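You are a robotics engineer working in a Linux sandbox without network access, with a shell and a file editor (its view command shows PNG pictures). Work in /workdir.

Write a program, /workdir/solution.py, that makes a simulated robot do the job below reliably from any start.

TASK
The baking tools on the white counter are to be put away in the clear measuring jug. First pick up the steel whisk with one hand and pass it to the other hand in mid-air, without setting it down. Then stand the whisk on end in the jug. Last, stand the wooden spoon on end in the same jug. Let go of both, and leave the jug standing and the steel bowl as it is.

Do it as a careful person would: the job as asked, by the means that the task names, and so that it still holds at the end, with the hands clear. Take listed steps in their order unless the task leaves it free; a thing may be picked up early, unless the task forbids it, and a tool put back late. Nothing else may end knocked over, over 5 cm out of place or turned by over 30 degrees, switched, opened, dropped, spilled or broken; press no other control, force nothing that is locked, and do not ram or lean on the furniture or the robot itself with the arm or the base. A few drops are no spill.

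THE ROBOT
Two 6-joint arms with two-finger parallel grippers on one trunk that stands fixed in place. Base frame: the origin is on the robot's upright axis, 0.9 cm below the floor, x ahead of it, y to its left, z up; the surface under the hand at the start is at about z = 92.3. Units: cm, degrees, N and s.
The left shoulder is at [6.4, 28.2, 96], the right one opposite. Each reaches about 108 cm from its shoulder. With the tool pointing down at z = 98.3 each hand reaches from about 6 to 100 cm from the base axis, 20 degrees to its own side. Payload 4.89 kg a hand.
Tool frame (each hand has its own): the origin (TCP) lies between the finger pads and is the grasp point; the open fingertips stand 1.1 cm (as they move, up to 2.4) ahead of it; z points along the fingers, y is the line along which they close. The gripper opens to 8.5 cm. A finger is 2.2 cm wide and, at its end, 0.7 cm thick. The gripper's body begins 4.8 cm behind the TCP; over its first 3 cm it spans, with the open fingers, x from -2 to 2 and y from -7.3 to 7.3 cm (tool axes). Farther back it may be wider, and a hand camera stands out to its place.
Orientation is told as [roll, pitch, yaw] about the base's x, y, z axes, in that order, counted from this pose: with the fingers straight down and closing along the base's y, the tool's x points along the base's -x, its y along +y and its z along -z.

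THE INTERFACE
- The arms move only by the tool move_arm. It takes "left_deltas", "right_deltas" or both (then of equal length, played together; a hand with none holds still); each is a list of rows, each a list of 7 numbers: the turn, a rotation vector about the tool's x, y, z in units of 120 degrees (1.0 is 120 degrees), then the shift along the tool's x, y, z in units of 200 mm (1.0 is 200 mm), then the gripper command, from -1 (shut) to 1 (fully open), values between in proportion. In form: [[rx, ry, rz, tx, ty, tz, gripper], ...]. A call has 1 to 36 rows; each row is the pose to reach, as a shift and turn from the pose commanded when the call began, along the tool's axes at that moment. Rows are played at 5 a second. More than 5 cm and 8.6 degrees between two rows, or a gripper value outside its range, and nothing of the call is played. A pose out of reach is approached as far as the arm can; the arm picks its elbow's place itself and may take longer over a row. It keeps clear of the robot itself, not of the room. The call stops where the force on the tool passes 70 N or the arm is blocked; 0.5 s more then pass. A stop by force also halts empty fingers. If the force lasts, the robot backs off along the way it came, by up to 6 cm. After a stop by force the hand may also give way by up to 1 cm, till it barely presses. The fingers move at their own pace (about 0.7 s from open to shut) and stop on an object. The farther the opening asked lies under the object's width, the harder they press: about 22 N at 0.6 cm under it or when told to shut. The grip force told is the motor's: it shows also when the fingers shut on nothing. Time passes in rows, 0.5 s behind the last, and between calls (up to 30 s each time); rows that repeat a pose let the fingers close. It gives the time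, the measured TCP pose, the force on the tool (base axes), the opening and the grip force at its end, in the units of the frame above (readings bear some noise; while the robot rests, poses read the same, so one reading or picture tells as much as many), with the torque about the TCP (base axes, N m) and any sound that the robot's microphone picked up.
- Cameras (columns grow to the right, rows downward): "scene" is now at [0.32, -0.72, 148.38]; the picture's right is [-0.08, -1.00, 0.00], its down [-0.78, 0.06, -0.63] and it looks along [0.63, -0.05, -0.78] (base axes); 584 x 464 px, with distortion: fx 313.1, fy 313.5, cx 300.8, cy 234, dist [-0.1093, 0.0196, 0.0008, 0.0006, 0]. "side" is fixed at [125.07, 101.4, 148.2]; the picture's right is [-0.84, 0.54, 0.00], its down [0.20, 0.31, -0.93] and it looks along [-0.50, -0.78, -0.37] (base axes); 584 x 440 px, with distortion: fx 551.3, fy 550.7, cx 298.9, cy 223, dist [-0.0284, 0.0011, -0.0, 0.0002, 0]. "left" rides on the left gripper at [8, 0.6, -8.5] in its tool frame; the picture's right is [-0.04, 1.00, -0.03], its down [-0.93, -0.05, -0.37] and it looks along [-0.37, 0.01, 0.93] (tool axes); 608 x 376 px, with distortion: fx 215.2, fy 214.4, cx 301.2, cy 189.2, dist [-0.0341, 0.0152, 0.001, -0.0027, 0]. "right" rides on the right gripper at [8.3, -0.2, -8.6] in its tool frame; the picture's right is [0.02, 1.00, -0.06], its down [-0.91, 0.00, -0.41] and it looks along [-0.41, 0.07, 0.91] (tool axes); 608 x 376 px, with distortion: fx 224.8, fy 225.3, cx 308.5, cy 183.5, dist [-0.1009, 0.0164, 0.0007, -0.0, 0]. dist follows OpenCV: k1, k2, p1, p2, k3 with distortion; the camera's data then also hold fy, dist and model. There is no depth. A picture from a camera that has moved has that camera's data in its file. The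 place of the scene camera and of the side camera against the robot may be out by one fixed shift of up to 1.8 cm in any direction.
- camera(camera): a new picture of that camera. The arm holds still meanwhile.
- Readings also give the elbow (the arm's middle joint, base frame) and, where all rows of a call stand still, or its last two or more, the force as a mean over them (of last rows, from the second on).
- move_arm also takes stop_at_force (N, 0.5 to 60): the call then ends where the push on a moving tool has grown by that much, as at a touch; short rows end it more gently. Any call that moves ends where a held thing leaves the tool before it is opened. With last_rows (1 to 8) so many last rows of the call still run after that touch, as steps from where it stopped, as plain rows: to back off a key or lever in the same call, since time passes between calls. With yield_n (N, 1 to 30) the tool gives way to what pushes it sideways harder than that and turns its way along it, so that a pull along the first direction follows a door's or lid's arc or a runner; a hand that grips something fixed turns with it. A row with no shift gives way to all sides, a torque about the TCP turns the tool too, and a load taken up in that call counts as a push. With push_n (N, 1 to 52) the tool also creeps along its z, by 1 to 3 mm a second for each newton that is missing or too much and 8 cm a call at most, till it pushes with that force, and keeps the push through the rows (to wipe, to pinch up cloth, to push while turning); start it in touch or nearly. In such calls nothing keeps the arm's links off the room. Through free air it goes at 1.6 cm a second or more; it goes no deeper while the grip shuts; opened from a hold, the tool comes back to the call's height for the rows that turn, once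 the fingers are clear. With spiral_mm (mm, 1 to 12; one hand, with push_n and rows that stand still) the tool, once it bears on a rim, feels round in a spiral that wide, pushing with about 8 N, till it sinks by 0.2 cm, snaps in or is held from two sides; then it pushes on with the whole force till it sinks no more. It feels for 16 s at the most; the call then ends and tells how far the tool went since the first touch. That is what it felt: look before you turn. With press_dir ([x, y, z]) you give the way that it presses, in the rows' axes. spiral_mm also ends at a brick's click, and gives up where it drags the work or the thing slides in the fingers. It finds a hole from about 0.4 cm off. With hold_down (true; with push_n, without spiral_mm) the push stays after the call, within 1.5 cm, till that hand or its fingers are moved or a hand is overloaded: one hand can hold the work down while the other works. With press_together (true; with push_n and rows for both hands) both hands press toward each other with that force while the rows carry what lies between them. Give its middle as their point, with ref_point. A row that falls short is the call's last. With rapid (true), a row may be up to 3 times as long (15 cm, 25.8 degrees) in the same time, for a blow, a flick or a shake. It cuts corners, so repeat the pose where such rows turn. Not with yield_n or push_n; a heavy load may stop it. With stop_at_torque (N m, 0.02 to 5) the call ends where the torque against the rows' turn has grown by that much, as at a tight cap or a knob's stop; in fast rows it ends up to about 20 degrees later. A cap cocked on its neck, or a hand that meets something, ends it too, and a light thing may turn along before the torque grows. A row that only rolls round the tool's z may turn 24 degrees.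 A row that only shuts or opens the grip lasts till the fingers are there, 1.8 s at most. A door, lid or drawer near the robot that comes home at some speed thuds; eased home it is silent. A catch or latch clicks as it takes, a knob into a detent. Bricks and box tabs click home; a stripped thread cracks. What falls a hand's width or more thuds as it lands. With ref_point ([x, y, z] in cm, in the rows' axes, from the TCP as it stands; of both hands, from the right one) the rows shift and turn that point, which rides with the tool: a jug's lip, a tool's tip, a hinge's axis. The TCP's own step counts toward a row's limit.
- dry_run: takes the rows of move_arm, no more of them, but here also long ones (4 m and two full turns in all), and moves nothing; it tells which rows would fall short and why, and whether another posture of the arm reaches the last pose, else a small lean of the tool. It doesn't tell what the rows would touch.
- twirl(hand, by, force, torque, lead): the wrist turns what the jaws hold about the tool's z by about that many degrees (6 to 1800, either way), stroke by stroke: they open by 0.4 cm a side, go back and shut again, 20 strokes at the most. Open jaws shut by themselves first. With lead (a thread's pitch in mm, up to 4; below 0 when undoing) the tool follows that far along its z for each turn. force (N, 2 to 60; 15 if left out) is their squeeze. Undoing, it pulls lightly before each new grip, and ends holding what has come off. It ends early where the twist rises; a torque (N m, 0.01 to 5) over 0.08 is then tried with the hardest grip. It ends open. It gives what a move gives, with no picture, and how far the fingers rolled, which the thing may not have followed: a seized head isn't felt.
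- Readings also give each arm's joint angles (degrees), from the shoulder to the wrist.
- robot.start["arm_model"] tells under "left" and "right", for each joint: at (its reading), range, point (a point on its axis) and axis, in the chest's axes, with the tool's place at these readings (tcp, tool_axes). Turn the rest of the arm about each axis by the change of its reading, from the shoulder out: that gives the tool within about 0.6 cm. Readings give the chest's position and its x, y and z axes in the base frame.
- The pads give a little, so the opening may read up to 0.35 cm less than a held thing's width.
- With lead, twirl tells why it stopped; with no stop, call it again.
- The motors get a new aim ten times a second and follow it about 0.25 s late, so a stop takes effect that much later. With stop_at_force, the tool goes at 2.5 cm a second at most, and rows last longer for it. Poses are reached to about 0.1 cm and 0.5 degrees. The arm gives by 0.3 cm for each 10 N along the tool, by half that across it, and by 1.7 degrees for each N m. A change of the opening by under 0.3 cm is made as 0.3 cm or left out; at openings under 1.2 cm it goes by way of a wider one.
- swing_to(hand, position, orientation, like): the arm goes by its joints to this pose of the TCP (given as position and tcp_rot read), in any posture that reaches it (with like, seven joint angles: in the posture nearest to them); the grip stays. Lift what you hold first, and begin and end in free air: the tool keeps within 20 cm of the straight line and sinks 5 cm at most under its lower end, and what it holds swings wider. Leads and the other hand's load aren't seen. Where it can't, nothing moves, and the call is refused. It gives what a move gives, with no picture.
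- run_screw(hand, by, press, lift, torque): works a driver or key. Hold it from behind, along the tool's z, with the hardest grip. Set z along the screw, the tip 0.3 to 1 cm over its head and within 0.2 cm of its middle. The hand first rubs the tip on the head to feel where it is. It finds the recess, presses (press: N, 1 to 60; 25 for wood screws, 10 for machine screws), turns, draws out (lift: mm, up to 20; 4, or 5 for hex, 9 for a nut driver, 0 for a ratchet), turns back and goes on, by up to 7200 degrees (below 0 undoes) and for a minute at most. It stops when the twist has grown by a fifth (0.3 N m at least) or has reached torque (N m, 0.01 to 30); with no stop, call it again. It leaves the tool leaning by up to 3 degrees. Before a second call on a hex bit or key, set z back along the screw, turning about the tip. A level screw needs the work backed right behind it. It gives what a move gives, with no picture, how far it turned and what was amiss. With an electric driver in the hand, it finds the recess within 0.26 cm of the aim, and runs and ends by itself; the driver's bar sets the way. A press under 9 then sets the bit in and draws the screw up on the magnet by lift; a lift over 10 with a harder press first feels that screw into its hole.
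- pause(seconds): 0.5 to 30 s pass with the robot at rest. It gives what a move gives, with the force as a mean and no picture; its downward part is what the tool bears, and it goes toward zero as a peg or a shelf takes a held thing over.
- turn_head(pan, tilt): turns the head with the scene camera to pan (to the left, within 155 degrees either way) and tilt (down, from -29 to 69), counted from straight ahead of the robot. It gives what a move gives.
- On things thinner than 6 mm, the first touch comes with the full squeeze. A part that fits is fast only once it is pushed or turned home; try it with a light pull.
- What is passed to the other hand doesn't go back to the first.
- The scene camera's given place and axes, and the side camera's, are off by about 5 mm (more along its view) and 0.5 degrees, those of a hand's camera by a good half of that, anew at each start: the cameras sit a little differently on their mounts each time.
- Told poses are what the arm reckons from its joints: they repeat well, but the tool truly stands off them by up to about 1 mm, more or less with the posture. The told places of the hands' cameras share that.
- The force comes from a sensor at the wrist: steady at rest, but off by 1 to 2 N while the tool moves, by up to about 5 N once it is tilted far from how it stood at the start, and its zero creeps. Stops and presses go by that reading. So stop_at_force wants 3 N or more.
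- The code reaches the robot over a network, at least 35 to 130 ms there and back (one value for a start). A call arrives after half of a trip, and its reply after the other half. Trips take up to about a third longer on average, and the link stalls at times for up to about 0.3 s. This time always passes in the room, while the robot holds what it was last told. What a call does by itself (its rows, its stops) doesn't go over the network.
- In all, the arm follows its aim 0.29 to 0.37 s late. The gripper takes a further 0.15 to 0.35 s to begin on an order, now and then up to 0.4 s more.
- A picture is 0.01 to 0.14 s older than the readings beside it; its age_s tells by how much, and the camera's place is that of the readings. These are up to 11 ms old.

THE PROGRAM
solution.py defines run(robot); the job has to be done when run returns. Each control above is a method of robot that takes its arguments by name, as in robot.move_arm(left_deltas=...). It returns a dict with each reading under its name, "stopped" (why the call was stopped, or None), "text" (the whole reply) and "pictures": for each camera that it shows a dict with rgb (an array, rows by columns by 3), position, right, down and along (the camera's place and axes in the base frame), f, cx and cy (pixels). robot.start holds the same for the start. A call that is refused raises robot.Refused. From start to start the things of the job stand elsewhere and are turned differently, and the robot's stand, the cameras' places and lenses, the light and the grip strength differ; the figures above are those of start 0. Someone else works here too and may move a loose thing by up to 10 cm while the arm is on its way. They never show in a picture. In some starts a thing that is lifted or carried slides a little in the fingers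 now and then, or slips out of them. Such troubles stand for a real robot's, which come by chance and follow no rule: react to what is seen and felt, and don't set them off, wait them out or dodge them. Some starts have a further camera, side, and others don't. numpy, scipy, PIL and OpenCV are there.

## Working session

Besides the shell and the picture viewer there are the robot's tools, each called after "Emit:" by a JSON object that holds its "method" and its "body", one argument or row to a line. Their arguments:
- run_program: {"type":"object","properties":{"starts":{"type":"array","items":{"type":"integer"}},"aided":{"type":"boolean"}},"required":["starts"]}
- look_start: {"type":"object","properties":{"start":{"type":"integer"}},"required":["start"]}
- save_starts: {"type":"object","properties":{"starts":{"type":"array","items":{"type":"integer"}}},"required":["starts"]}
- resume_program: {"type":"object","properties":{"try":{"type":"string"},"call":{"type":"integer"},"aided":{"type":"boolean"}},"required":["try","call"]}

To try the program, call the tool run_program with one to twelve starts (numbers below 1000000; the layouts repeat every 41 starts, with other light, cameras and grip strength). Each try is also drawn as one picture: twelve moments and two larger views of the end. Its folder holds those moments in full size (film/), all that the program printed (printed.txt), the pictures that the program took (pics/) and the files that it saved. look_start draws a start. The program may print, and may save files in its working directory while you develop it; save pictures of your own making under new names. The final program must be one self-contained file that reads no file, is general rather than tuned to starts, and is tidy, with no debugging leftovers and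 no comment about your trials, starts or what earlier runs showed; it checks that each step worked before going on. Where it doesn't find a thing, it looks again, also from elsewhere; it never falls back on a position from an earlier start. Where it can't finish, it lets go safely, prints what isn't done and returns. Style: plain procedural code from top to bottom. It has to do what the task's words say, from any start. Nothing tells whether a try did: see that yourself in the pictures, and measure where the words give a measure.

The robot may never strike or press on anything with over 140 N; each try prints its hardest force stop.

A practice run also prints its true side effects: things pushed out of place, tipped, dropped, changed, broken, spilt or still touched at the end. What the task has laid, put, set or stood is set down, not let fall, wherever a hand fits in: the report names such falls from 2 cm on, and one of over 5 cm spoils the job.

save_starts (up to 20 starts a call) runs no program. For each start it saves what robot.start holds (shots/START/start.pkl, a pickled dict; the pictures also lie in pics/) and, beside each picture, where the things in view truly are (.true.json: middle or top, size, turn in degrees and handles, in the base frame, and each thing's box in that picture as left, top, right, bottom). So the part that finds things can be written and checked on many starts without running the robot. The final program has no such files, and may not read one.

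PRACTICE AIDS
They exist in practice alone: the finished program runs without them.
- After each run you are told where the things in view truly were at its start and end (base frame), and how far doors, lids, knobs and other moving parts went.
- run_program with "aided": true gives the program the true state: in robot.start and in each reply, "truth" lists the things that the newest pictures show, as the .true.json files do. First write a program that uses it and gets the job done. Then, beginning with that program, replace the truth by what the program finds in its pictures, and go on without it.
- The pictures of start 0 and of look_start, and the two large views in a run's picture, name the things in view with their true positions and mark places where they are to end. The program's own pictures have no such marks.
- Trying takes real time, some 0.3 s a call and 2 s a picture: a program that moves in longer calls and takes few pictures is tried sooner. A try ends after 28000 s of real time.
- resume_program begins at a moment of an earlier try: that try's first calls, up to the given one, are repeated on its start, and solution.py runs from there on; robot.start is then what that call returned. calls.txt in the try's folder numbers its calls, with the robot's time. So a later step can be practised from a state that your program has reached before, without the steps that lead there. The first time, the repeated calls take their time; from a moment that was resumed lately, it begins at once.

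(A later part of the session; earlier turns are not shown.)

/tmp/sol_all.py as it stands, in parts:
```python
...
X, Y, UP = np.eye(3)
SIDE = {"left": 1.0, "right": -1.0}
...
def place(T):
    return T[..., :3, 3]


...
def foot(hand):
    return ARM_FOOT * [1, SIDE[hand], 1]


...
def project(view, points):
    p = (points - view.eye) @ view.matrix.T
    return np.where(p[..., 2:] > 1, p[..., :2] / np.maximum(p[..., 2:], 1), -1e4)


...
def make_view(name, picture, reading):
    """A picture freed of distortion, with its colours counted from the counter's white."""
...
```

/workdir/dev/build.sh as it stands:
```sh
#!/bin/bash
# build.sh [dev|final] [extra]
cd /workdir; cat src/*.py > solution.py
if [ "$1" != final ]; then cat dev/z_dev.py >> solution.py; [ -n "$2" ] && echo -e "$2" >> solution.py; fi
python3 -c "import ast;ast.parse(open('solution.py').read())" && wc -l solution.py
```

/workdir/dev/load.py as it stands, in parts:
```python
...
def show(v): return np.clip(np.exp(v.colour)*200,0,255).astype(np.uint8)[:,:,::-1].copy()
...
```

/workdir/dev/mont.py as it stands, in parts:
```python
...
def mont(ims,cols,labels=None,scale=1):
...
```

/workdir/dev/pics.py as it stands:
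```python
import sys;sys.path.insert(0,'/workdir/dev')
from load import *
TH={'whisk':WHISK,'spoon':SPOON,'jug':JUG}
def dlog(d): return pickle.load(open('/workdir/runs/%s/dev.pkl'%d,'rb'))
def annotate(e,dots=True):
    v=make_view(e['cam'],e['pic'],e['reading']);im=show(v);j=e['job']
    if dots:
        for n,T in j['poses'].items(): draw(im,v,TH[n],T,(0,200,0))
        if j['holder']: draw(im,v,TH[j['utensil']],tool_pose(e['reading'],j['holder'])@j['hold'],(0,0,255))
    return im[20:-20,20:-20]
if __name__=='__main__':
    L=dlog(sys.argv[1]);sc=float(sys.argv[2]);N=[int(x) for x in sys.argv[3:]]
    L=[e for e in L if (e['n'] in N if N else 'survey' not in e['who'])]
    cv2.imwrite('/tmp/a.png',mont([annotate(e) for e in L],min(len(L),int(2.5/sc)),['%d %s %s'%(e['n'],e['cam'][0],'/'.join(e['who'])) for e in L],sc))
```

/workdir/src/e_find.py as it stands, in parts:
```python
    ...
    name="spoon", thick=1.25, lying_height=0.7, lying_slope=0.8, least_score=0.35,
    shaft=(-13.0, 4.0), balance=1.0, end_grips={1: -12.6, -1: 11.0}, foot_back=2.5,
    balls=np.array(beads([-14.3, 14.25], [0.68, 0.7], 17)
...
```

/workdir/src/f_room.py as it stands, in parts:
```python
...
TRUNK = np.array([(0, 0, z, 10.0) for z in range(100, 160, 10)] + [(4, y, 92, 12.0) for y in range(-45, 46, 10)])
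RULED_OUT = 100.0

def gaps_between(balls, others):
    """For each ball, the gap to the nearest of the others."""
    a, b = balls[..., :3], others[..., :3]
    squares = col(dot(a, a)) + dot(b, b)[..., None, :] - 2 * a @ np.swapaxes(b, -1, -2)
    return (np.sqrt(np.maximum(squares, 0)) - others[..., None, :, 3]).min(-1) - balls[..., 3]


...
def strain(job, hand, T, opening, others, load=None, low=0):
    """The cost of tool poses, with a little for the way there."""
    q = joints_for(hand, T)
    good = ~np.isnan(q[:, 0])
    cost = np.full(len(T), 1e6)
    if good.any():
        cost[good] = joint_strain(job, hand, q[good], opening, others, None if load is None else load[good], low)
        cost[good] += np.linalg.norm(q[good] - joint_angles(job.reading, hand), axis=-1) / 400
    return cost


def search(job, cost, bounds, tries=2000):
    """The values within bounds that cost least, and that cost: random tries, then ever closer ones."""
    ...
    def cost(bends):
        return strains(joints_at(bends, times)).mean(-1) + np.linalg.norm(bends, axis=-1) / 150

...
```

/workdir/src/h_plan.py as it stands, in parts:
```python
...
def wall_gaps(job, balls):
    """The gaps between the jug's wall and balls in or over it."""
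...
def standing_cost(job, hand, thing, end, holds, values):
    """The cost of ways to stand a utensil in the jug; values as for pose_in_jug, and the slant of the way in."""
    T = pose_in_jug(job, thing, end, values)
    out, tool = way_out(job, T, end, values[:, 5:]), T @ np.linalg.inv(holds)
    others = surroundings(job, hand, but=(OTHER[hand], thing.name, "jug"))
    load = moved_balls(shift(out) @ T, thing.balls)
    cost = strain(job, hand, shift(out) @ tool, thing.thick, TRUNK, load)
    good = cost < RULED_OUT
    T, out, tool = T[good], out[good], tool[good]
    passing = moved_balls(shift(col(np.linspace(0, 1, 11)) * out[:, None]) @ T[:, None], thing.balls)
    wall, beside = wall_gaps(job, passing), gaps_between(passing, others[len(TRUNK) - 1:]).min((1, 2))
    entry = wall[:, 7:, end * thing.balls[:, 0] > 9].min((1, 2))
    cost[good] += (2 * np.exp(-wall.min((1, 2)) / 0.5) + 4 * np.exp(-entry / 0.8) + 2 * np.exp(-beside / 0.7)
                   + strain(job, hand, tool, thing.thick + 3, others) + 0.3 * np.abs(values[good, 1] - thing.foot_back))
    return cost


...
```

```bash
cd /workdir && cat > dev/ed.py <<'E'
def sub(f,a,b):
    f='/workdir/'+(f if '/' in f else 'src/'+f);s=open(f).read();assert a in s,(f,a);open(f,'w').write(s.replace(a,b))
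def cut(f,a,b,new):
    f='/workdir/'+(f if '/' in f else 'src/'+f);s=open(f).read();i=s.index(a);j=s.index(b,i+1) if b else len(s);open(f,'w').write(s[:i]+new+s[j:])
E
PYTHONPATH=dev python3 - <<'E'
from ed import *
cut('f_room.py','TRUNK =','RULED_OUT =','TRUNK = np.array([(0, 0, z, 8.0) for z in range(90, 160, 8)] + [(*foot(hand), 8.0) for hand in SIDE])\n')
sub('e_find.py','foot_back=2.5','foot_back=0.0')
cut('h_plan.py','    wall, beside =','    return cost\n\n\ndef plan_directly','''    wall, beside = wall_gaps(job, passing), gaps_between(passing, others)
    leading = end * thing.balls[:, 0] > 9
    for weight, gaps in ((2, wall), (4, wall[:, 7:, leading]), (0.5, beside), (0.8, beside[..., leading])):
        cost[good] += weight * np.exp(-gaps.min((1, 2)) / 0.6)
    cost[good] += strain(job, hand, tool, thing.thick + 3, others) + 0.5 * np.abs(values[good, 1] - thing.foot_back)
''')
E
OMP_NUM_THREADS=1 timeout 550 python3 dev/fake.py 0 > /tmp/fake.txt; grep -c Done /tmp/fake.txt; grep -B3 -E "FAIL|Trying|UNREACH" /tmp/fake.txt | head -40; grep worst /tmp/fake.txt | sed 's/rows.*worst//' | awk '{gsub(/[(,]/,"",$2); if ($2<1) print}'; grep -E "^ s " /tmp/fake.txt | awk '{print $2,$3,($4=="slNone")}' | sort | uniq -c; dev/build.sh dev
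```

```text
36

22/0 rows 607 calls 79 cpu 7 worst (3.0, 0, ['glide', 'w']) 
 w r e1 sl39 [-3. -6. 2. 0.] c1.5 m[81 -31 16 -116 33 -13 1] c2.3 t[109.1 1.2 0.1 178.5 3.6 0.2] c0.7 
 s r e-1 sl56 [ 2. 9. -1. 1.] c5.4 m[79 -32 13 -137 25 27 1] c2.1 t[-22 -0.9 3.5 -73.8 4 0.4] c3.6 Trying again: there is no free way for the arm
1/0 -0.4 2, ['set_grip', 'w'])
16/0 0.9 11, ['glide', 'w'])
18/0 0.7 0, ['travel', 'w'])
21/0 -1.6 37, ['glide', 'w'])
33/0 -1.0 4, ['set_grip', 'w'])
      5 l e-1 0
      3 l e-1 1
      2 l e1 1
     22 r e-1 0
      2 r e-1 1
      2 r e1 0
1351 solution.py
```

Emit:
{"method": "run_program", "body": {
  "starts": [18,0,1,2,3,4,6,7,8,9,10,11],
  "aided": true
}}

```text
start 18: the program ran to its end; ended at 332 s after 160 calls; force stops 0; side effects: none; picture: runs/010_start18/film.png
truly, at the start (base frame, cm): whisk middle [62.7, -13.7, 93.5], turned -100.0 degrees; jug top [87.3, 18.8, 91.3], turned -49.0 degrees; wooden spoon middle [88.3, -27.5, 91.6], turned -147.0 degrees; measuring jug middle [88.2, 17.7, 98.1], turned -49.0 degrees
truly, at the end (base frame, cm): whisk middle [88.9, 21.8, 103.5], turned -114.0 degrees; jug top [87.1, 18.6, 91.3], turned -52.0 degrees; wooden spoon middle [82.8, 16.8, 104.5], turned -122.0 degrees
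truly, parts that move: top peninsula drawer slides from 0 (shut) to 380 (open) mm: 0 at the start, 0 to 0 on the way, 0 at the end; dishwasher program dial turns from 0 (shut) to 240 (open) degrees: 0 at the start, 0 to 0 on the way, 0 at the end
c45 Trying again: the whisk slipped out of the fingers
c99 Trying again: the spoon slipped out of the fingers
c115 Trying again: the spoon slipped out of the fingers
c160 Done.

start 0: the program ran to its end; ended at 216 s after 102 calls; force stops 0; side effects: none; picture: runs/010_start0/film.png
truly, at the start (base frame, cm): whisk middle [55.2, -13.7, 95.0], turned 83.0 degrees; jug top [90.2, 23.9, 92.7], turned -9.0 degrees; wooden spoon middle [75.8, 12.3, 93.1], turned 137.0 degrees; tomato ketchup bottle flip lid middle [68.3, -14.5, 112.4], turned to -0.0 degrees (shut 0.0, open 150.0); tomato ketchup bottle middle [68.3, -14.5, 102.1], turned -33.0 degrees; measuring jug middle [91.6, 23.7, 99.6], turned -9.0 degrees; tumbler middle [74.6, -1.5, 96.9], turned 32.0 degrees
truly, at the end (base frame, cm): whisk middle [88.7, 26.5, 105.5], turned -84.0 degrees; jug top [89.9, 23.8, 92.7], turned -11.0 degrees; wooden spoon middle [93.0, 20.9, 105.7], turned -70.0 degrees; tomato ketchup bottle flip lid middle [68.3, -14.5, 112.4], turned to -0.0 degrees (shut 0.0, open 150.0); tomato ketchup bottle middle [68.3, -14.5, 102.1], turned -33.0 degrees
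truly, parts that move: tomato ketchup bottle flip lid turns from 0 (shut) to 150 (open) degrees: -0 at the start, -0 to -0 on the way, -0 at the end; top peninsula drawer slides from 0 (shut) to 380 (open) mm: 0 at the start, 0 to 0 on the way, 0 at the end; middle peninsula drawer slides from 0 (shut) to 380 (open) mm: 0 at the start, 0 to 0 on the way, 0 at the end
c102 Done.

start 1: the program ran to its end; ended at 512 s after 329 calls; force stops 0; side effects: none; picture: runs/010_start1/film.png
truly, at the start (base frame, cm): whisk middle [55.7, -11.1, 95.0], turned 43.0 degrees; jug top [103.5, 7.8, 92.7], turned 130.0 degrees; wooden spoon middle [77.7, -20.2, 93.1], turned 19.0 degrees; snowflake ornament middle [80.9, 4.6, 99.9], turned 104.0 degrees
truly, at the end (base frame, cm): whisk middle [100.1, 8.3, 105.1], turned -15.0 degrees; jug top [103.5, 7.8, 92.7], turned 129.0 degrees; wooden spoon middle [77.5, -19.7, 93.1], turned 20.0 degrees; snowflake ornament middle [80.9, 4.6, 99.9], turned 104.0 degrees; measuring jug middle [102.6, 8.9, 99.6], turned 129.0 degrees
truly, parts that move: top peninsula drawer slides from 0 (shut) to 380 (open) mm: 0 at the start, 0 to 0 on the way, 0 at the end
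c87 Trying again: the fingers missed the whisk
c129 Trying again: the whisk is not to be seen
c169 Trying again: the whisk is not to be seen
c209 Trying again: the whisk is not to be seen
c249 Trying again: the whisk is not to be seen
c289 Trying again: the whisk is not to be seen
c329 Trying again: the whisk is not to be seen
c329 Not done: whisk

start 2: the program ran to its end; ended at 182 s after 112 calls; force stops 0; side effects: none; picture: runs/010_start2/film.png
truly, at the start (base frame, cm): whisk middle [81.4, -1.1, 94.2], turned 31.0 degrees; jug top [96.3, 18.6, 91.9], turned 49.0 degrees; wooden spoon middle [103.0, -6.5, 92.3], turned 91.0 degrees; candy-striped tree ornament middle [70.7, 12.9, 100.3], turned 169.0 degrees
truly, at the end (base frame, cm): whisk middle [93.1, 17.8, 104.5], turned 9.0 degrees; jug top [96.2, 18.1, 91.9], turned 43.0 degrees; wooden spoon middle [103.0, -6.5, 92.3], turned 91.0 degrees; candy-striped tree ornament middle [70.7, 12.9, 100.3], turned 169.0 degrees; measuring jug middle [97.3, 19.1, 98.8], turned 43.0 degrees
truly, parts that move: top peninsula drawer slides from 0 (shut) to 380 (open) mm: 0 at the start, 0 to 0 on the way, 0 at the end
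c112 Trying again: the whisk is out of reach
c112 Trying again: the whisk is out of reach
c112 Trying again: the whisk is out of reach
c112 Trying again: the whisk is out of reach
c112 Trying again: the whisk is out of reach
c112 Trying again: the whisk is out of reach
c112 Trying again: the whisk is out of reach
c112 Not done: whisk

start 3: the program ran to its end; ended at 225 s after 110 calls; force stops 0; side effects: none; picture: runs/010_start3/film.png
truly, at the start (base frame, cm): whisk middle [64.4, 5.2, 95.1], turned -169.0 degrees; jug top [98.0, 28.1, 92.8], turned 141.0 degrees; wooden spoon middle [87.4, -1.3, 93.2], turned -109.0 degrees; dish soap middle [76.1, 27.1, 103.6], turned 139.0 degrees
truly, at the end (base frame, cm): whisk middle [96.4, 30.0, 105.4], turned -62.0 degrees; jug top [97.8, 27.4, 92.8], turned 133.0 degrees; wooden spoon middle [93.3, 26.1, 106.3], turned -124.0 degrees; dish soap middle [76.1, 27.1, 103.6], turned 139.0 degrees
truly, parts that move: top peninsula drawer slides from 0 (shut) to 380 (open) mm: 0 at the start, 0 to 0 on the way, 0 at the end
c110 Done.

start 4: the program ran to its end; ended at 232 s after 111 calls; force stops 0; side effects: none; picture: runs/010_start4/film.png
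truly, at the start (base frame, cm): whisk middle [64.3, -28.6, 93.3], turned 148.0 degrees; jug top [73.5, 13.3, 91.0], turned -57.0 degrees; wooden spoon middle [96.4, -2.1, 91.4], turned 47.0 degrees; measuring jug middle [74.3, 12.1, 97.9], turned -57.0 degrees; small gingerbread ornament middle [67.1, -5.0, 97.5], turned 160.0 degrees; tumbler middle [73.7, -19.7, 95.2], turned 172.0 degrees
truly, at the end (base frame, cm): whisk middle [76.7, 14.3, 103.7], turned -147.0 degrees; jug top [73.5, 13.3, 91.0], turned -57.0 degrees; wooden spoon middle [69.2, 13.7, 104.0], turned -157.0 degrees
truly, parts that move: top peninsula drawer slides from 0 (shut) to 380 (open) mm: 0 at the start, 0 to 0 on the way, 0 at the end; tomato ketchup bottle flip lid turns from 0 (shut) to 150 (open) degrees: -0 at the start, -0 to -0 on the way, -0 at the end
c111 Done.

start 6: the program ran to its end; ended at 225 s after 110 calls; force stops 0; side effects: none; picture: runs/010_start6/film.png
truly, at the start (base frame, cm): whisk middle [56.9, -16.9, 95.0], turned 124.0 degrees; jug top [83.6, 23.0, 92.7], turned 112.0 degrees; wooden spoon middle [83.4, -0.4, 93.1], turned 40.0 degrees; lid middle [77.7, -35.4, 102.4], turned -113.0 degrees; tumbler middle [66.9, 7.0, 96.9], turned -136.0 degrees; spice jar middle [77.7, -35.4, 97.7], turned -113.0 degrees; measuring jug middle [83.1, 24.4, 99.6], turned 112.0 degrees
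truly, at the end (base frame, cm): whisk middle [81.2, 20.3, 105.0], turned 52.0 degrees; jug top [83.6, 23.0, 92.7], turned 111.0 degrees; wooden spoon middle [88.3, 22.6, 106.0], turned 33.0 degrees; lid middle [77.7, -35.4, 102.4], turned -113.0 degrees
truly, parts that move: top peninsula drawer slides from 0 (shut) to 380 (open) mm: 0 at the start, 0 to 0 on the way, 0 at the end; middle peninsula drawer slides from 0 (shut) to 380 (open) mm: 0 at the start, 0 to 0 on the way, 0 at the end
c110 Done.

start 7: the program did not end by itself; ended at 151 s after 80 calls; force stops 0; side effects: none; picture: runs/010_start7/film.png
truly, at the start (base frame, cm): whisk middle [57.1, -2.5, 93.7], turned 81.0 degrees; jug top [77.9, 16.1, 91.4], turned 3.0 degrees; wooden spoon middle [59.8, -28.9, 91.8], turned -165.0 degrees; measuring jug middle [79.4, 16.2, 98.3], turned 3.0 degrees; can of soup middle [73.4, -2.8, 96.5], turned -114.0 degrees; tumbler middle [62.3, -45.4, 95.6], turned -21.0 degrees
truly, at the end (base frame, cm): whisk middle [77.7, 12.3, 104.0], turned 96.0 degrees; jug top [77.9, 15.6, 91.4], turned 5.0 degrees; wooden spoon middle [59.8, -28.9, 91.8], turned -165.0 degrees; can of soup middle [73.4, -2.8, 96.5], turned -114.0 degrees; measuring jug middle [79.4, 15.7, 98.3], turned 5.0 degrees; gingerbread ornament middle [90.5, -5.6, 98.5], turned -34.0 degrees
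truly, parts that move: top peninsula drawer slides from 0 (shut) to 380 (open) mm: 0 at the start, 0 to 0 on the way, 0 at the end; dishwasher start button slides from 0 (shut) to 2 (open) mm: -0 at the start, -0 to -0 on the way, -0 at the end
c39 Trying again: the fingers met something above the counter

start 8: the program ran to its end; ended at 205 s after 101 calls; force stops 0; side effects: none; picture: runs/010_start8/film.png
truly, at the start (base frame, cm): whisk middle [57.6, -19.2, 94.5], turned -70.0 degrees; jug top [97.8, 26.6, 92.3], turned 128.0 degrees; wooden spoon middle [76.1, 0.7, 92.7], turned -176.0 degrees; snowflake ornament middle [66.7, 17.3, 100.0], turned 155.0 degrees; tumbler middle [77.0, -11.1, 96.5], turned 136.0 degrees
truly, at the end (base frame, cm): whisk middle [98.2, 29.7, 105.1], turned -73.0 degrees; jug top [97.9, 26.7, 92.3], turned 129.0 degrees; wooden spoon middle [96.6, 22.7, 105.1], turned -82.0 degrees; snowflake ornament middle [66.7, 17.3, 100.0], turned 155.0 degrees
truly, parts that move: top peninsula drawer slides from 0 (shut) to 380 (open) mm: 0 at the start, 0 to 0 on the way, 0 at the end
c101 Done.

start 9: the program ran to its end; ended at 262 s after 125 calls; force stops 0; side effects: none; picture: runs/010_start9/film.png
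truly, at the start (base frame, cm): whisk middle [58.9, 5.2, 94.9], turned -141.0 degrees; jug top [90.5, 14.3, 92.6], turned 64.0 degrees; wooden spoon middle [62.4, -6.3, 93.0], turned -137.0 degrees; lid middle [60.7, -30.4, 102.1], turned -67.0 degrees; spice jar middle [60.7, -30.4, 97.4], turned -67.0 degrees
truly, at the end (base frame, cm): whisk middle [91.7, 17.0, 105.2], turned -113.0 degrees; jug top [90.5, 14.3, 92.6], turned 64.0 degrees; wooden spoon middle [90.3, 19.1, 106.0], turned 54.0 degrees; lid middle [60.7, -30.4, 102.1], turned -67.0 degrees; spice jar middle [60.7, -30.4, 97.4], turned -67.0 degrees
truly, parts that move: top peninsula drawer slides from 0 (shut) to 380 (open) mm: 0 at the start, 0 to 0 on the way, 0 at the end
c39 Trying again: the fingers met something above the counter
c125 Done.

start 10: the program ran to its end; ended at 264 s after 129 calls; force stops 0; side effects: none; picture: runs/010_start10/film.png
truly, at the start (base frame, cm): whisk middle [50.1, -12.8, 93.9], turned -137.0 degrees; jug top [86.2, 6.5, 91.7], turned 36.0 degrees; wooden spoon middle [72.4, -20.4, 92.0], turned 31.0 degrees; tomato ketchup bottle flip lid middle [75.3, -43.6, 111.3], turned to -0.0 degrees (shut 0.0, open 150.0); tomato ketchup bottle middle [75.3, -43.6, 101.0], turned 176.0 degrees
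truly, at the end (base frame, cm): whisk middle [86.6, 9.2, 104.3], turned -98.0 degrees; jug top [86.2, 6.4, 91.7], turned 36.0 degrees; wooden spoon middle [81.4, 5.5, 104.9], turned -134.0 degrees; tomato ketchup bottle flip lid middle [75.3, -43.6, 111.3], turned to -0.0 degrees (shut 0.0, open 150.0); tomato ketchup bottle middle [75.3, -43.6, 101.0], turned 176.0 degrees
truly, parts that move: tomato ketchup bottle flip lid turns from 0 (shut) to 150 (open) degrees: -0 at the start, -0 to -0 on the way, -0 at the end; top peninsula drawer slides from 0 (shut) to 380 (open) mm: 0 at the start, 0 to 0 on the way, 0 at the end
c39 Trying again: the fingers met something above the counter
c129 Done.

start 11: the program ran to its end; ended at 212 s after 102 calls; force stops 0; side effects: none; picture: runs/010_start11/film.png
truly, at the start (base frame, cm): whisk middle [53.5, -21.9, 94.4], turned 97.0 degrees; jug top [98.3, 17.5, 92.2], turned 42.0 degrees; wooden spoon middle [76.7, 0.1, 92.6], turned 151.0 degrees; tomato ketchup bottle flip lid middle [70.0, -18.9, 111.8], turned to -0.0 degrees (shut 0.0, open 150.0); tomato ketchup bottle middle [70.0, -19.0, 101.5], turned -169.0 degrees; can of kidney beans middle [72.1, -40.5, 97.3], turned 65.0 degrees; power strip plug middle [51.3, -12.2, 77.4], turned -50.0 degrees
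truly, at the end (base frame, cm): whisk middle [96.2, 19.9, 104.9], turned -68.0 degrees; jug top [98.3, 17.5, 92.2], turned 42.0 degrees; wooden spoon middle [101.3, 14.4, 105.1], turned -73.0 degrees; tomato ketchup bottle flip lid middle [70.0, -18.9, 111.8], turned to -0.0 degrees (shut 0.0, open 150.0); can of kidney beans middle [72.1, -40.5, 97.3], turned 65.0 degrees; tomato ketchup bottle middle [70.0, -19.0, 101.5], turned -169.0 degrees
truly, parts that move: tomato ketchup bottle flip lid turns from 0 (shut) to 150 (open) degrees: -0 at the start, -0 to -0 on the way, -0 at the end; top peninsula drawer slides from 0 (shut) to 380 (open) mm: 56.5 at the start, 56.5 to 56.5 on the way, 56.5 at the end; middle peninsula drawer slides from 0 (shut) to 380 (open) mm: 0 at the start, 0 to 0 on the way, 0 at the end
c102 Done.
```

```bash
cd /workdir; tail -5 runs/010_start7/trace.txt; tail -3 runs/010_start7/calls.txt | cut -c1-200; cat runs/010_start7/printed.txt; ls -la runs/010_start7; for s in 1 2; do echo == $s; grep -A6 -m1 "stands_in_jug\|let_go/back_off\|back_off/glide.* l \| l back_off" runs/010_start$s/trace.txt | cut -c1-150 | head -3;  grep -B3 -m1 "in_jug [TF]" runs/010_start$s/trace.txt; done; for s in 7 9 10; do echo == $s; sed -n 3,22p runs/010_start$s/trace.txt | grep -v "find spoon\|find jug\|  *fit\|park"; done
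```

```text
[144 c76 cpu18] r let_go/set_grip 5 [79.9 6.9 113.7] F [0.9 -0.4 1.6] w 8.51 4.96 
[147 c77 cpu18] r back_off/glide 12 [75.9 0.5 118.5] F [1.4 -0.5 1.7] w 8.51 4.96 
 search look_from [-138.9 45.7 35.7 9.4] 0.16
[149 c78 cpu19] r look_from/travel 6 [68.1 5. 126.6] F [1. -0.5 0.7] w 8.51 8.51 
 search look_from [148.6 51.5 36.8 -3.9] 0.12
78 149.4 s move_arm
79 149.5 s camera
80 151.2 s move_arm
c39 Trying again: the fingers met something above the counter
total 1908
drwxr-xr-x  4 agent agent    4096 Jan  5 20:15 .
drwxr-xr-x 56 agent agent    4096 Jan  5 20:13 ..
-rw-r--r--  1 agent agent    1475 Jan  1  1970 calls.txt
drwxr-xr-x  2 agent agent    4096 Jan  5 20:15 film
-rw-r--r--  1 agent agent 1560075 Jan  1  1970 film.png
-rw-r--r--  1 agent agent  290743 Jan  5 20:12 job.pkl
drwxr-xr-x  2 agent agent    4096 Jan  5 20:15 pics
-rw-r--r--  1 agent agent      62 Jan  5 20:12 printed.txt
-rw-r--r--  1 agent agent   66143 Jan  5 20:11 solution.py
-rw-r--r--  1 agent agent    5595 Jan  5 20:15 trace.txt
== 1
[129 c68 cpu15] l back_off/glide 12 [88.2 14.2 120.2] F [4.1 0.9 1.] w 5.0 8.48 
 search look_from [-200. 39.4 37.1 3.] 0.26
[132 c69 cpu15] l look_from/travel 7 [86.8 12.8 126.1] F [2.6 0.8 0.8] w 8.48 8.48 
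 fit jug [103.6 7.6] 0.79
[134 c72 cpu15] confirm True jug at [103.6 7.6 92.4] err [0.1 -0.2 0.1]
 fit whisk [-200. 2.7 0.2 -39.4 4.6] 0.30
[134 c72 cpu16] in_jug False whisk at [99.9 9. 106.6] dir [0.4 -0.1 -0.9] errH [-1.4 1. 0.2] errC [-1.5 0.1 -0.6]
== 2
[128 c68 cpu15] l back_off/glide 12 [80.8 18.6 119.2] F [1.3 1.6 1.3] w 4.99 8.51 
 search look_from [-196.6 43.7 36. 13.4] 0.19
[130 c69 cpu16] l look_from/travel 7 [81.7 21.7 127.2] F [1. 1.6 0.9] w 8.47 8.51 
 fit jug [95.7 18.1] 0.77
[132 c72 cpu16] confirm True jug at [95.7 18.1 91.7] err [-0.5 0. 0.2]
 fit whisk [-194.1 2.7 1.4 44.5 4.5] 0.14
[132 c72 cpu16] in_jug False whisk at [92. 17. 104.7] dir [0.4 0.2 -0.9] errH [-0.7 -0.4 0.1] errC [-0.7 0.1 -1.1]
== 7
 find whisk 16 0.52 whisk at [56.7 -3.4 93.2] dir [0.1 1. 0.1] errH [-0.9 0.3 0.2] errC [-0.9 0.3 -0.4]
[33 c34 cpu12] survey level 91.25
[33 c34 cpu13] plan whisk left end 1 slant 39 [-3.4 -2.5 -0.8 0.8] cost 1.6
[52 c36 cpu14] l grip_lying/travel 16 [56.4 -6.7 105.7] F [0.4 -0.3 0.7] w 8.51 8.51 
[52 c37 cpu14] confirm True whisk at [56.7 -2.9 93.2] dir [0.1 1. 0.1] errH [-0.5 0.4 0.2] errC [-0.5 0.3 -0.5]
[54 c38 cpu14] l grip_lying/glide 6 [56.2 -6. 99.4] F [0.2 -0.1 0.1] w 5.04 8.51 
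[56 c39 cpu14] l grip_lying/glide 5 [56.2 -6.1 97.7] F [-0.6 -0.3 1.3] w 5.04 8.51 row 2 : 
[56 c39 cpu14] ## Trying again: the fingers met something above the counter
[60 c40 cpu14] SEEK whisk
 search look_from [187.1 59.5 47.9 0.6] 0.19
[64 c41 cpu14] r look_from/travel 13 [42.3 -2.4 130.6] F [0.6 -0.8 0.2] w 5.04 8.51 
== 9
 find whisk 16 0.48 whisk at [58.9 5.4 94.1] dir [-0.8 -0.6 0.1] errH [-0.2 -0.2 -0.] errC [-0.2 -0.2 -0.8]
[34 c34 cpu13] survey level 92.15
[34 c34 cpu14] plan whisk right end 1 slant 41 [-3.4 -1.5 -0.6 0.8] cost 1.2
[53 c36 cpu14] r grip_lying/travel 14 [61.5 7.6 106.7] F [0. 0.7 -0.7] w 8.51 8.51 
[53 c37 cpu14] confirm True whisk at [58.8 5.2 94.1] dir [-0.8 -0.6 0.1] errH [0. 0.1 -0.] errC [0. -0. -0.8]
[55 c38 cpu14] r grip_lying/glide 6 [61.4 7.1 100.2] F [-0.2 0.5 0.4] w 8.51 5.03 
[57 c39 cpu14] r grip_lying/glide 5 [61.4 7.2 98.2] F [0.1 0.8 1.4] w 8.51 5.03 row 3 : 
[57 c39 cpu14] ## Trying again: the fingers met something above the counter
[62 c40 cpu14] SEEK whisk
 search look_from [113.9 58.7 48.2 -12.2] 0.14
[65 c41 cpu14] l look_from/travel 10 [56.2 21.3 131.3] F [-0.4 0. 0.7] w 8.51 5.03 
== 10
 find whisk 16 0.52 whisk at [50.1 -12.4 93.4] dir [-0.7 -0.7 0.1] errH [-0.2 -0.2 0.1] errC [-0.3 -0.3 -0.5]
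[34 c34 cpu12] survey level 91.40
[34 c34 cpu13] plan whisk right end 1 slant 41 [-3.4 1.6 -0.7 0.4] cost 1.4
[52 c36 cpu13] r grip_lying/travel 13 [52.7 -10. 105.8] F [0.3 -0.1 0.6] w 8.53 8.53 
[52 c37 cpu13] confirm True whisk at [50.6 -11.7 93.4] dir [-0.7 -0.7 0.1] errH [-1.1 -0.4 0.2] errC [-1.1 -0.5 -0.5]
[54 c38 cpu13] r grip_lying/glide 6 [53.2 -9.2 99.5] F [0.5 0.4 0.7] w 8.53 5.0 
[56 c39 cpu13] r grip_lying/glide 5 [53.2 -9.3 97.4] F [0.3 0.4 2.] w 8.53 5.05 row 3 : 
[56 c39 cpu13] ## Trying again: the fingers met something above the counter
[60 c40 cpu13] SEEK whisk
 search look_from [182.2 60.4 48.1 2.7] 0.17
[63 c41 cpu13] r look_from/travel 11 [36.7 -10. 130.5] F [0.4 0.1 0.8] w 8.53 8.53 
```

```bash
cd /workdir && free -m | head -2; dmesg 2>/dev/null | tail -3; for s in 7 9 10; do echo == $s; grep -m1 " seek " runs/010_start$s/trace.txt; done; echo; grep -h "grip_lying/glide 5 " runs/010_*/trace.txt | cut -d' ' -f2,7- | head -40; grep -h "stand_in_jug/glide" runs/010_*/trace.txt | awk '{print $6, ($0~/row/)? $(NF-1):"-"}' | tr '\n' ';'
```

```text
               total        used        free      shared  buff/cache   available
Mem:            3983         286        3763          13         116        3697
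== 7
[66 c44 cpu15] seek whisk at [52. -10. 93.2] dir [0.2 1. 0.1] errH [-0.3 0.9 0.2] errC [-0.3 0.6 -0.5]
== 9
[67 c44 cpu15] seek whisk at [63.7 10. 94.1] dir [-0.8 -0.6 0.1] errH [-0.5 0.7 -0.] errC [-0.5 0.5 -0.8]
== 10
[66 c44 cpu14] seek whisk at [53.5 -5.2 93.4] dir [-0.7 -0.7 0.1] errH [-0.1 -0.3 0.1] errC [-0.2 -0.5 -0.5]

c39 [55. -18.1 95.3] F [0.2 0.6 0.1] w 8.51 4.99 
c39 [52.9 -13.8 95.4] F [-0.7 0.2 0.4] w 8.53 5.04 
c39 [53.2 -9.3 97.4] F [0.3 0.4 2.] w 8.53 5.05 row 3 : 
c48 [56.1 -2.9 94.3] F [-0.2 -0.5 1.] w 8.53 5.0 
c85 [72.7 -19.8 94.3] F [-0.3 1.2 1.2] w 8.48 4.29 
c39 [54.4 -25.6 94.9] F [-0.6 0.2 0.6] w 8.51 5.05 
c39 [62.9 -10.5 93.8] F [-0.1 0. 0.3] w 8.52 5.01 
c55 [63.4 -10.6 93.7] F [0.2 -0.3 -0.3] w 8.52 5.04 
c125 [87.3 -25.6 94.] F [0. -0.8 0.5] w 8.52 4.2 
c39 [78.5 -2.9 94.6] F [-0.1 -0.8 1.] w 8.51 4.99 
c39 [67.7 5.9 95.4] F [0.3 -0.5 0.5] w 8.53 5.04 
c76 [87. -2.9 95.8] F [0.3 -0.9 0.4] w 8.53 4.28 
c39 [58.9 -20. 95.2] F [-0.4 0.5 -0.5] w 5.05 8.51 
c39 [56.2 -6.1 97.7] F [-0.6 -0.3 1.3] w 5.04 8.51 row 2 : 
c49 [51.8 -13.3 94.1] F [-0.3 -0.7 0.3] w 5.04 8.51 
c39 [56. -15.7 94.5] F [-0.1 0.1 0.] w 8.53 5.05 
c39 [61.4 7.2 98.2] F [0.1 0.8 1.4] w 8.51 5.03 row 3 : 
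c49 [65.6 12. 95.] F [-0.3 0.2 0.4] w 8.51 5.03 
c86 [61.8 -6.9 95.2] F [0.4 0.1 0.] w 8.51 4.25 
10 -;24 12;8 -;10 -;24 14;7 -;10 -;24 10;8 7;10 -;24 12;8 -;11 -;24 11;6 -;10 -;24 13;8 -;10 -;24 10;7 -;11 -;24 14;8 -;11 -;24 13;6 -;10 -;24 14;8 -;10 -;24 15;7 -;11 -;13 13;6 -;10 -;24 16;8 -;11 -;24 13;6 -;10 -;24 13;7 -;10 -;24 13;7 -;10 -;24 13;8 -;10 -;24 10;8 -;11 -;24 6;6 -;10 -;24 13;7 -;10 -;24 10;6 -;
```

```bash
cd /workdir && cat > dev/jugpics.py <<'E'
import sys;sys.path.insert(0,'/workdir/dev')
from pics import *
def jcrop(e,n=250):
    v=make_view(e['cam'],e['pic'],e['reading']);P=place(e['job']['poses']['jug'])+13*UP;c=project(v,P);r=17*v.focus/np.linalg.norm(P-v.eye);k=n/2/r
    return cv2.warpAffine(show(v),np.array([[-k,0,n/2+k*c[0]],[0,-k,n/2+k*c[1]]]),(n,n),flags=cv2.INTER_CUBIC)
if __name__=='__main__':
    I=[];N=[]
    for d in sys.argv[1:]:
        for e in dlog(d):
            if 'stands_in_jug' in e['who']: I.append(jcrop(e));N.append('%s %d%s'%(d.split('start')[1],e['n'],e['cam'][0]))
    cv2.imwrite('/tmp/a.png',mont(I[:24],6,N))
E
python3 dev/jugpics.py 010_start1 010_start2 010_start3 010_start4 010_start6 010_start9 010_start11; grep -h -B1 "in_jug [TF]" runs/010_*/trace.txt | grep -v "^--" | paste - - | awk '{print $2,$8,$13,$(NF-6),$(NF-5),$(NF-4)}' | tr '\n' ';'
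```

```text
whisk 0.42 True [0.3 0.2 -0.2];whisk 0.52 True [-0.5 -0.1 -0.9];spoon 0.57 True [0.1 -0.7 1.];whisk 0.30 False [-1.4 1. 0.2];whisk 0.48 True [-0.3 0.3 0.4];whisk 0.44 True [-2.3 0.3 -0.5];whisk 0.40 True [-0.4 0.2 0.1];whisk 0.44 True [-0.6 -1.1 0.2];spoon 0.60 True [0.4 -0.1 0.6];whisk 0.38 True [-0.2 0.4 0.9];whisk 0.41 True [0. 0.3 1.2];spoon 0.69 True [0.4 0.2 -0.1];whisk 0.42 True [-0.7 0.1 0.5];whisk 0.37 True [-1.5 4.1 1.6];spoon 0.61 True [0.3 -0.4 0.6];whisk 0.14 False [-0.7 -0.4 0.1];whisk 0.32 True [-0.4 1.3 0.];whisk 0.39 True [-1.2 0.3 0.4];spoon 0.72 True [0.3 -0.2 0.1];whisk 0.57 True [-1. 0.1 -0.5];whisk 0.41 True [0.3 0.4 0.2];spoon 0.51 True [0.2 0.2 1.9];whisk 0.37 True [-0.2 -0.1 -0.1];whisk 0.28 False [-0.2 -0.1 -0.1];spoon 0.60 True [-0. -0. 0.1];whisk 0.35 True [-0.3 -0.2 -0.5];whisk 0.43 True [-0.1 1.6 1.];spoon 0.64 True [-0.1 -0.1 0.1];whisk 0.41 True [-0.1 0.4 -0.1];whisk 0.43 True [-3.5 8.3 -2.5];whisk 0.43 True [-2.4 6.1 2.4];spoon 0.58 True [-0.1 0. 0.1];
```

View /tmp/a.png

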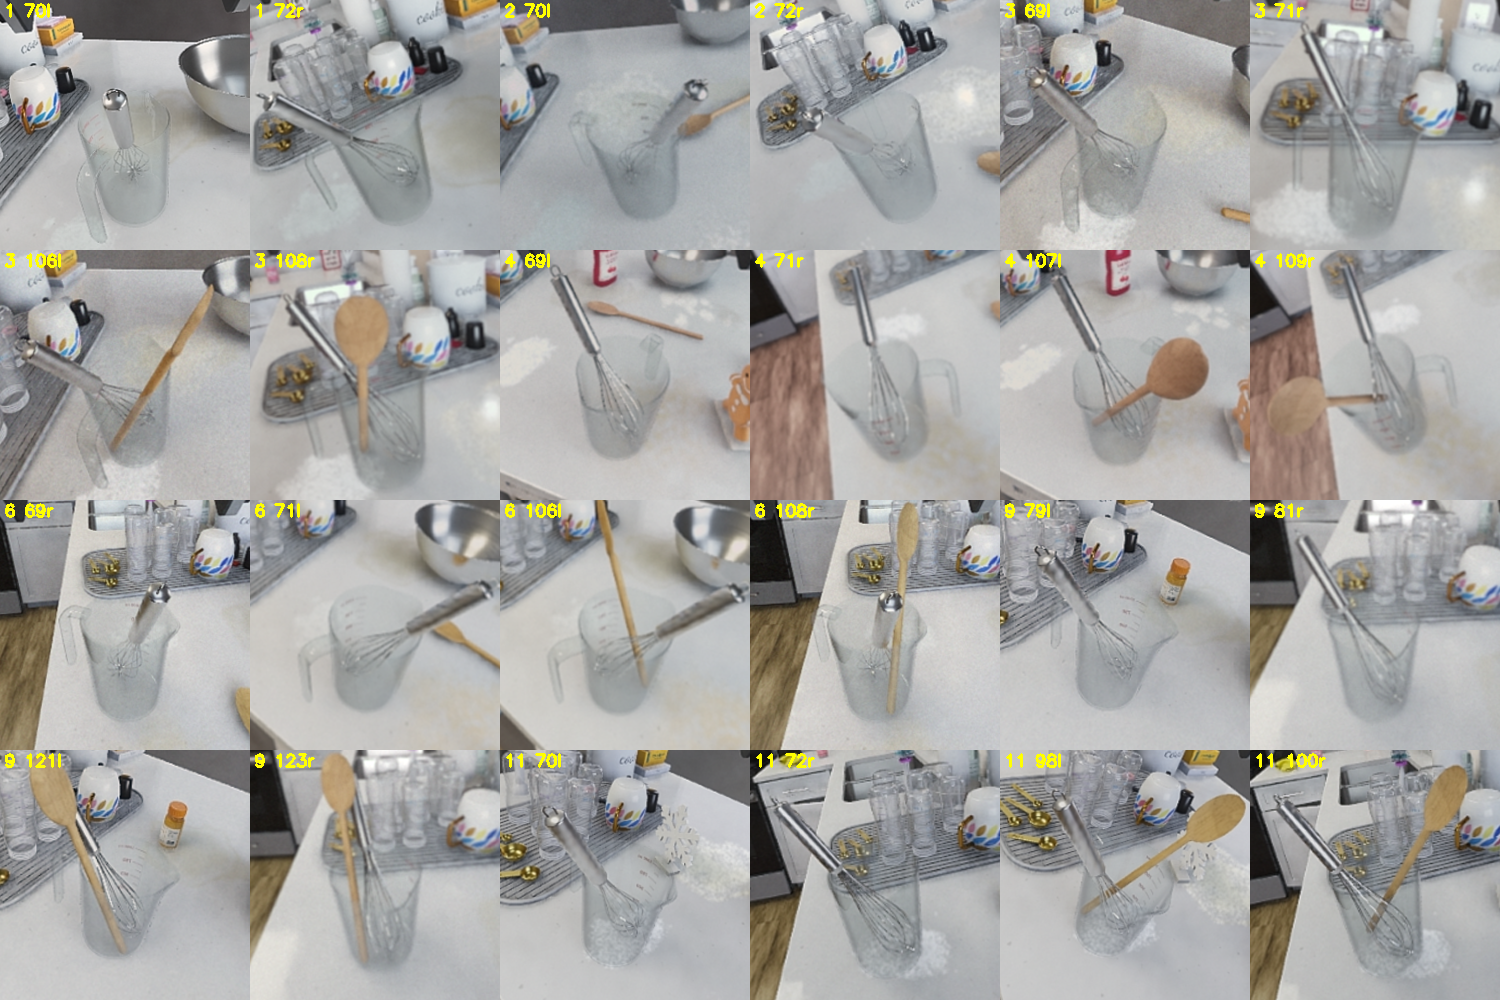

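```bash
cd /workdir && ls . src dev runs && wc -l src/*.py && cat dev/build.sh
```

```text
.:
data
dev
pics
runs
shots
solution.py
src
start0

dev:
base.py
build.sh
cache.py
ed.py
evalfind.py
fake.py
falsew.py
jugpics.py
load.py
maps.py
mk.py
mkjobs.py
mont.py
pics.py
tryw.py
util.py
z_dev.py

runs:
004_start0
005_start57
005_start62
006_start41
006_start42
006_start43
006_start44
006_start45
006_start46
006_start47
006_start48
006_start49
006_start50
006_start51
006_start52
007_start53
007_start54
007_start55
007_start56
007_start58
007_start59
007_start60
007_start61
007_start63
007_start64
007_start65
007_start83
008_start66
008_start67
008_start68
008_start69
008_start70
008_start71
008_start73
008_start74
008_start75
008_start77
008_start79
008_start80
009_start13
009_start18
009_start5
010_start0
010_start1
010_start10
010_start11
010_start18
010_start2
010_start3
010_start4
010_start6
010_start7
010_start8
010_start9

src:
a_kin.py
b_body.py
c_view.py
d_map.py
e_find.py
f_room.py
g_look.py
h_plan.py
i_act.py
j_run.py
  123 src/a_kin.py
   43 src/b_body.py
   63 src/c_view.py
   79 src/d_map.py
  250 src/e_find.py
  194 src/f_room.py
  153 src/g_look.py
  171 src/h_plan.py
  164 src/i_act.py
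   33 src/j_run.py
 1273 total
#!/bin/bash
# build.sh [dev|final] [extra]
cd /workdir; cat src/*.py > solution.py
if [ "$1" != final ]; then cat dev/z_dev.py >> solution.py; [ -n "$2" ] && echo -e "$2" >> solution.py; fi
python3 -c "import ast;ast.parse(open('solution.py').read())" && wc -l solution.py
```

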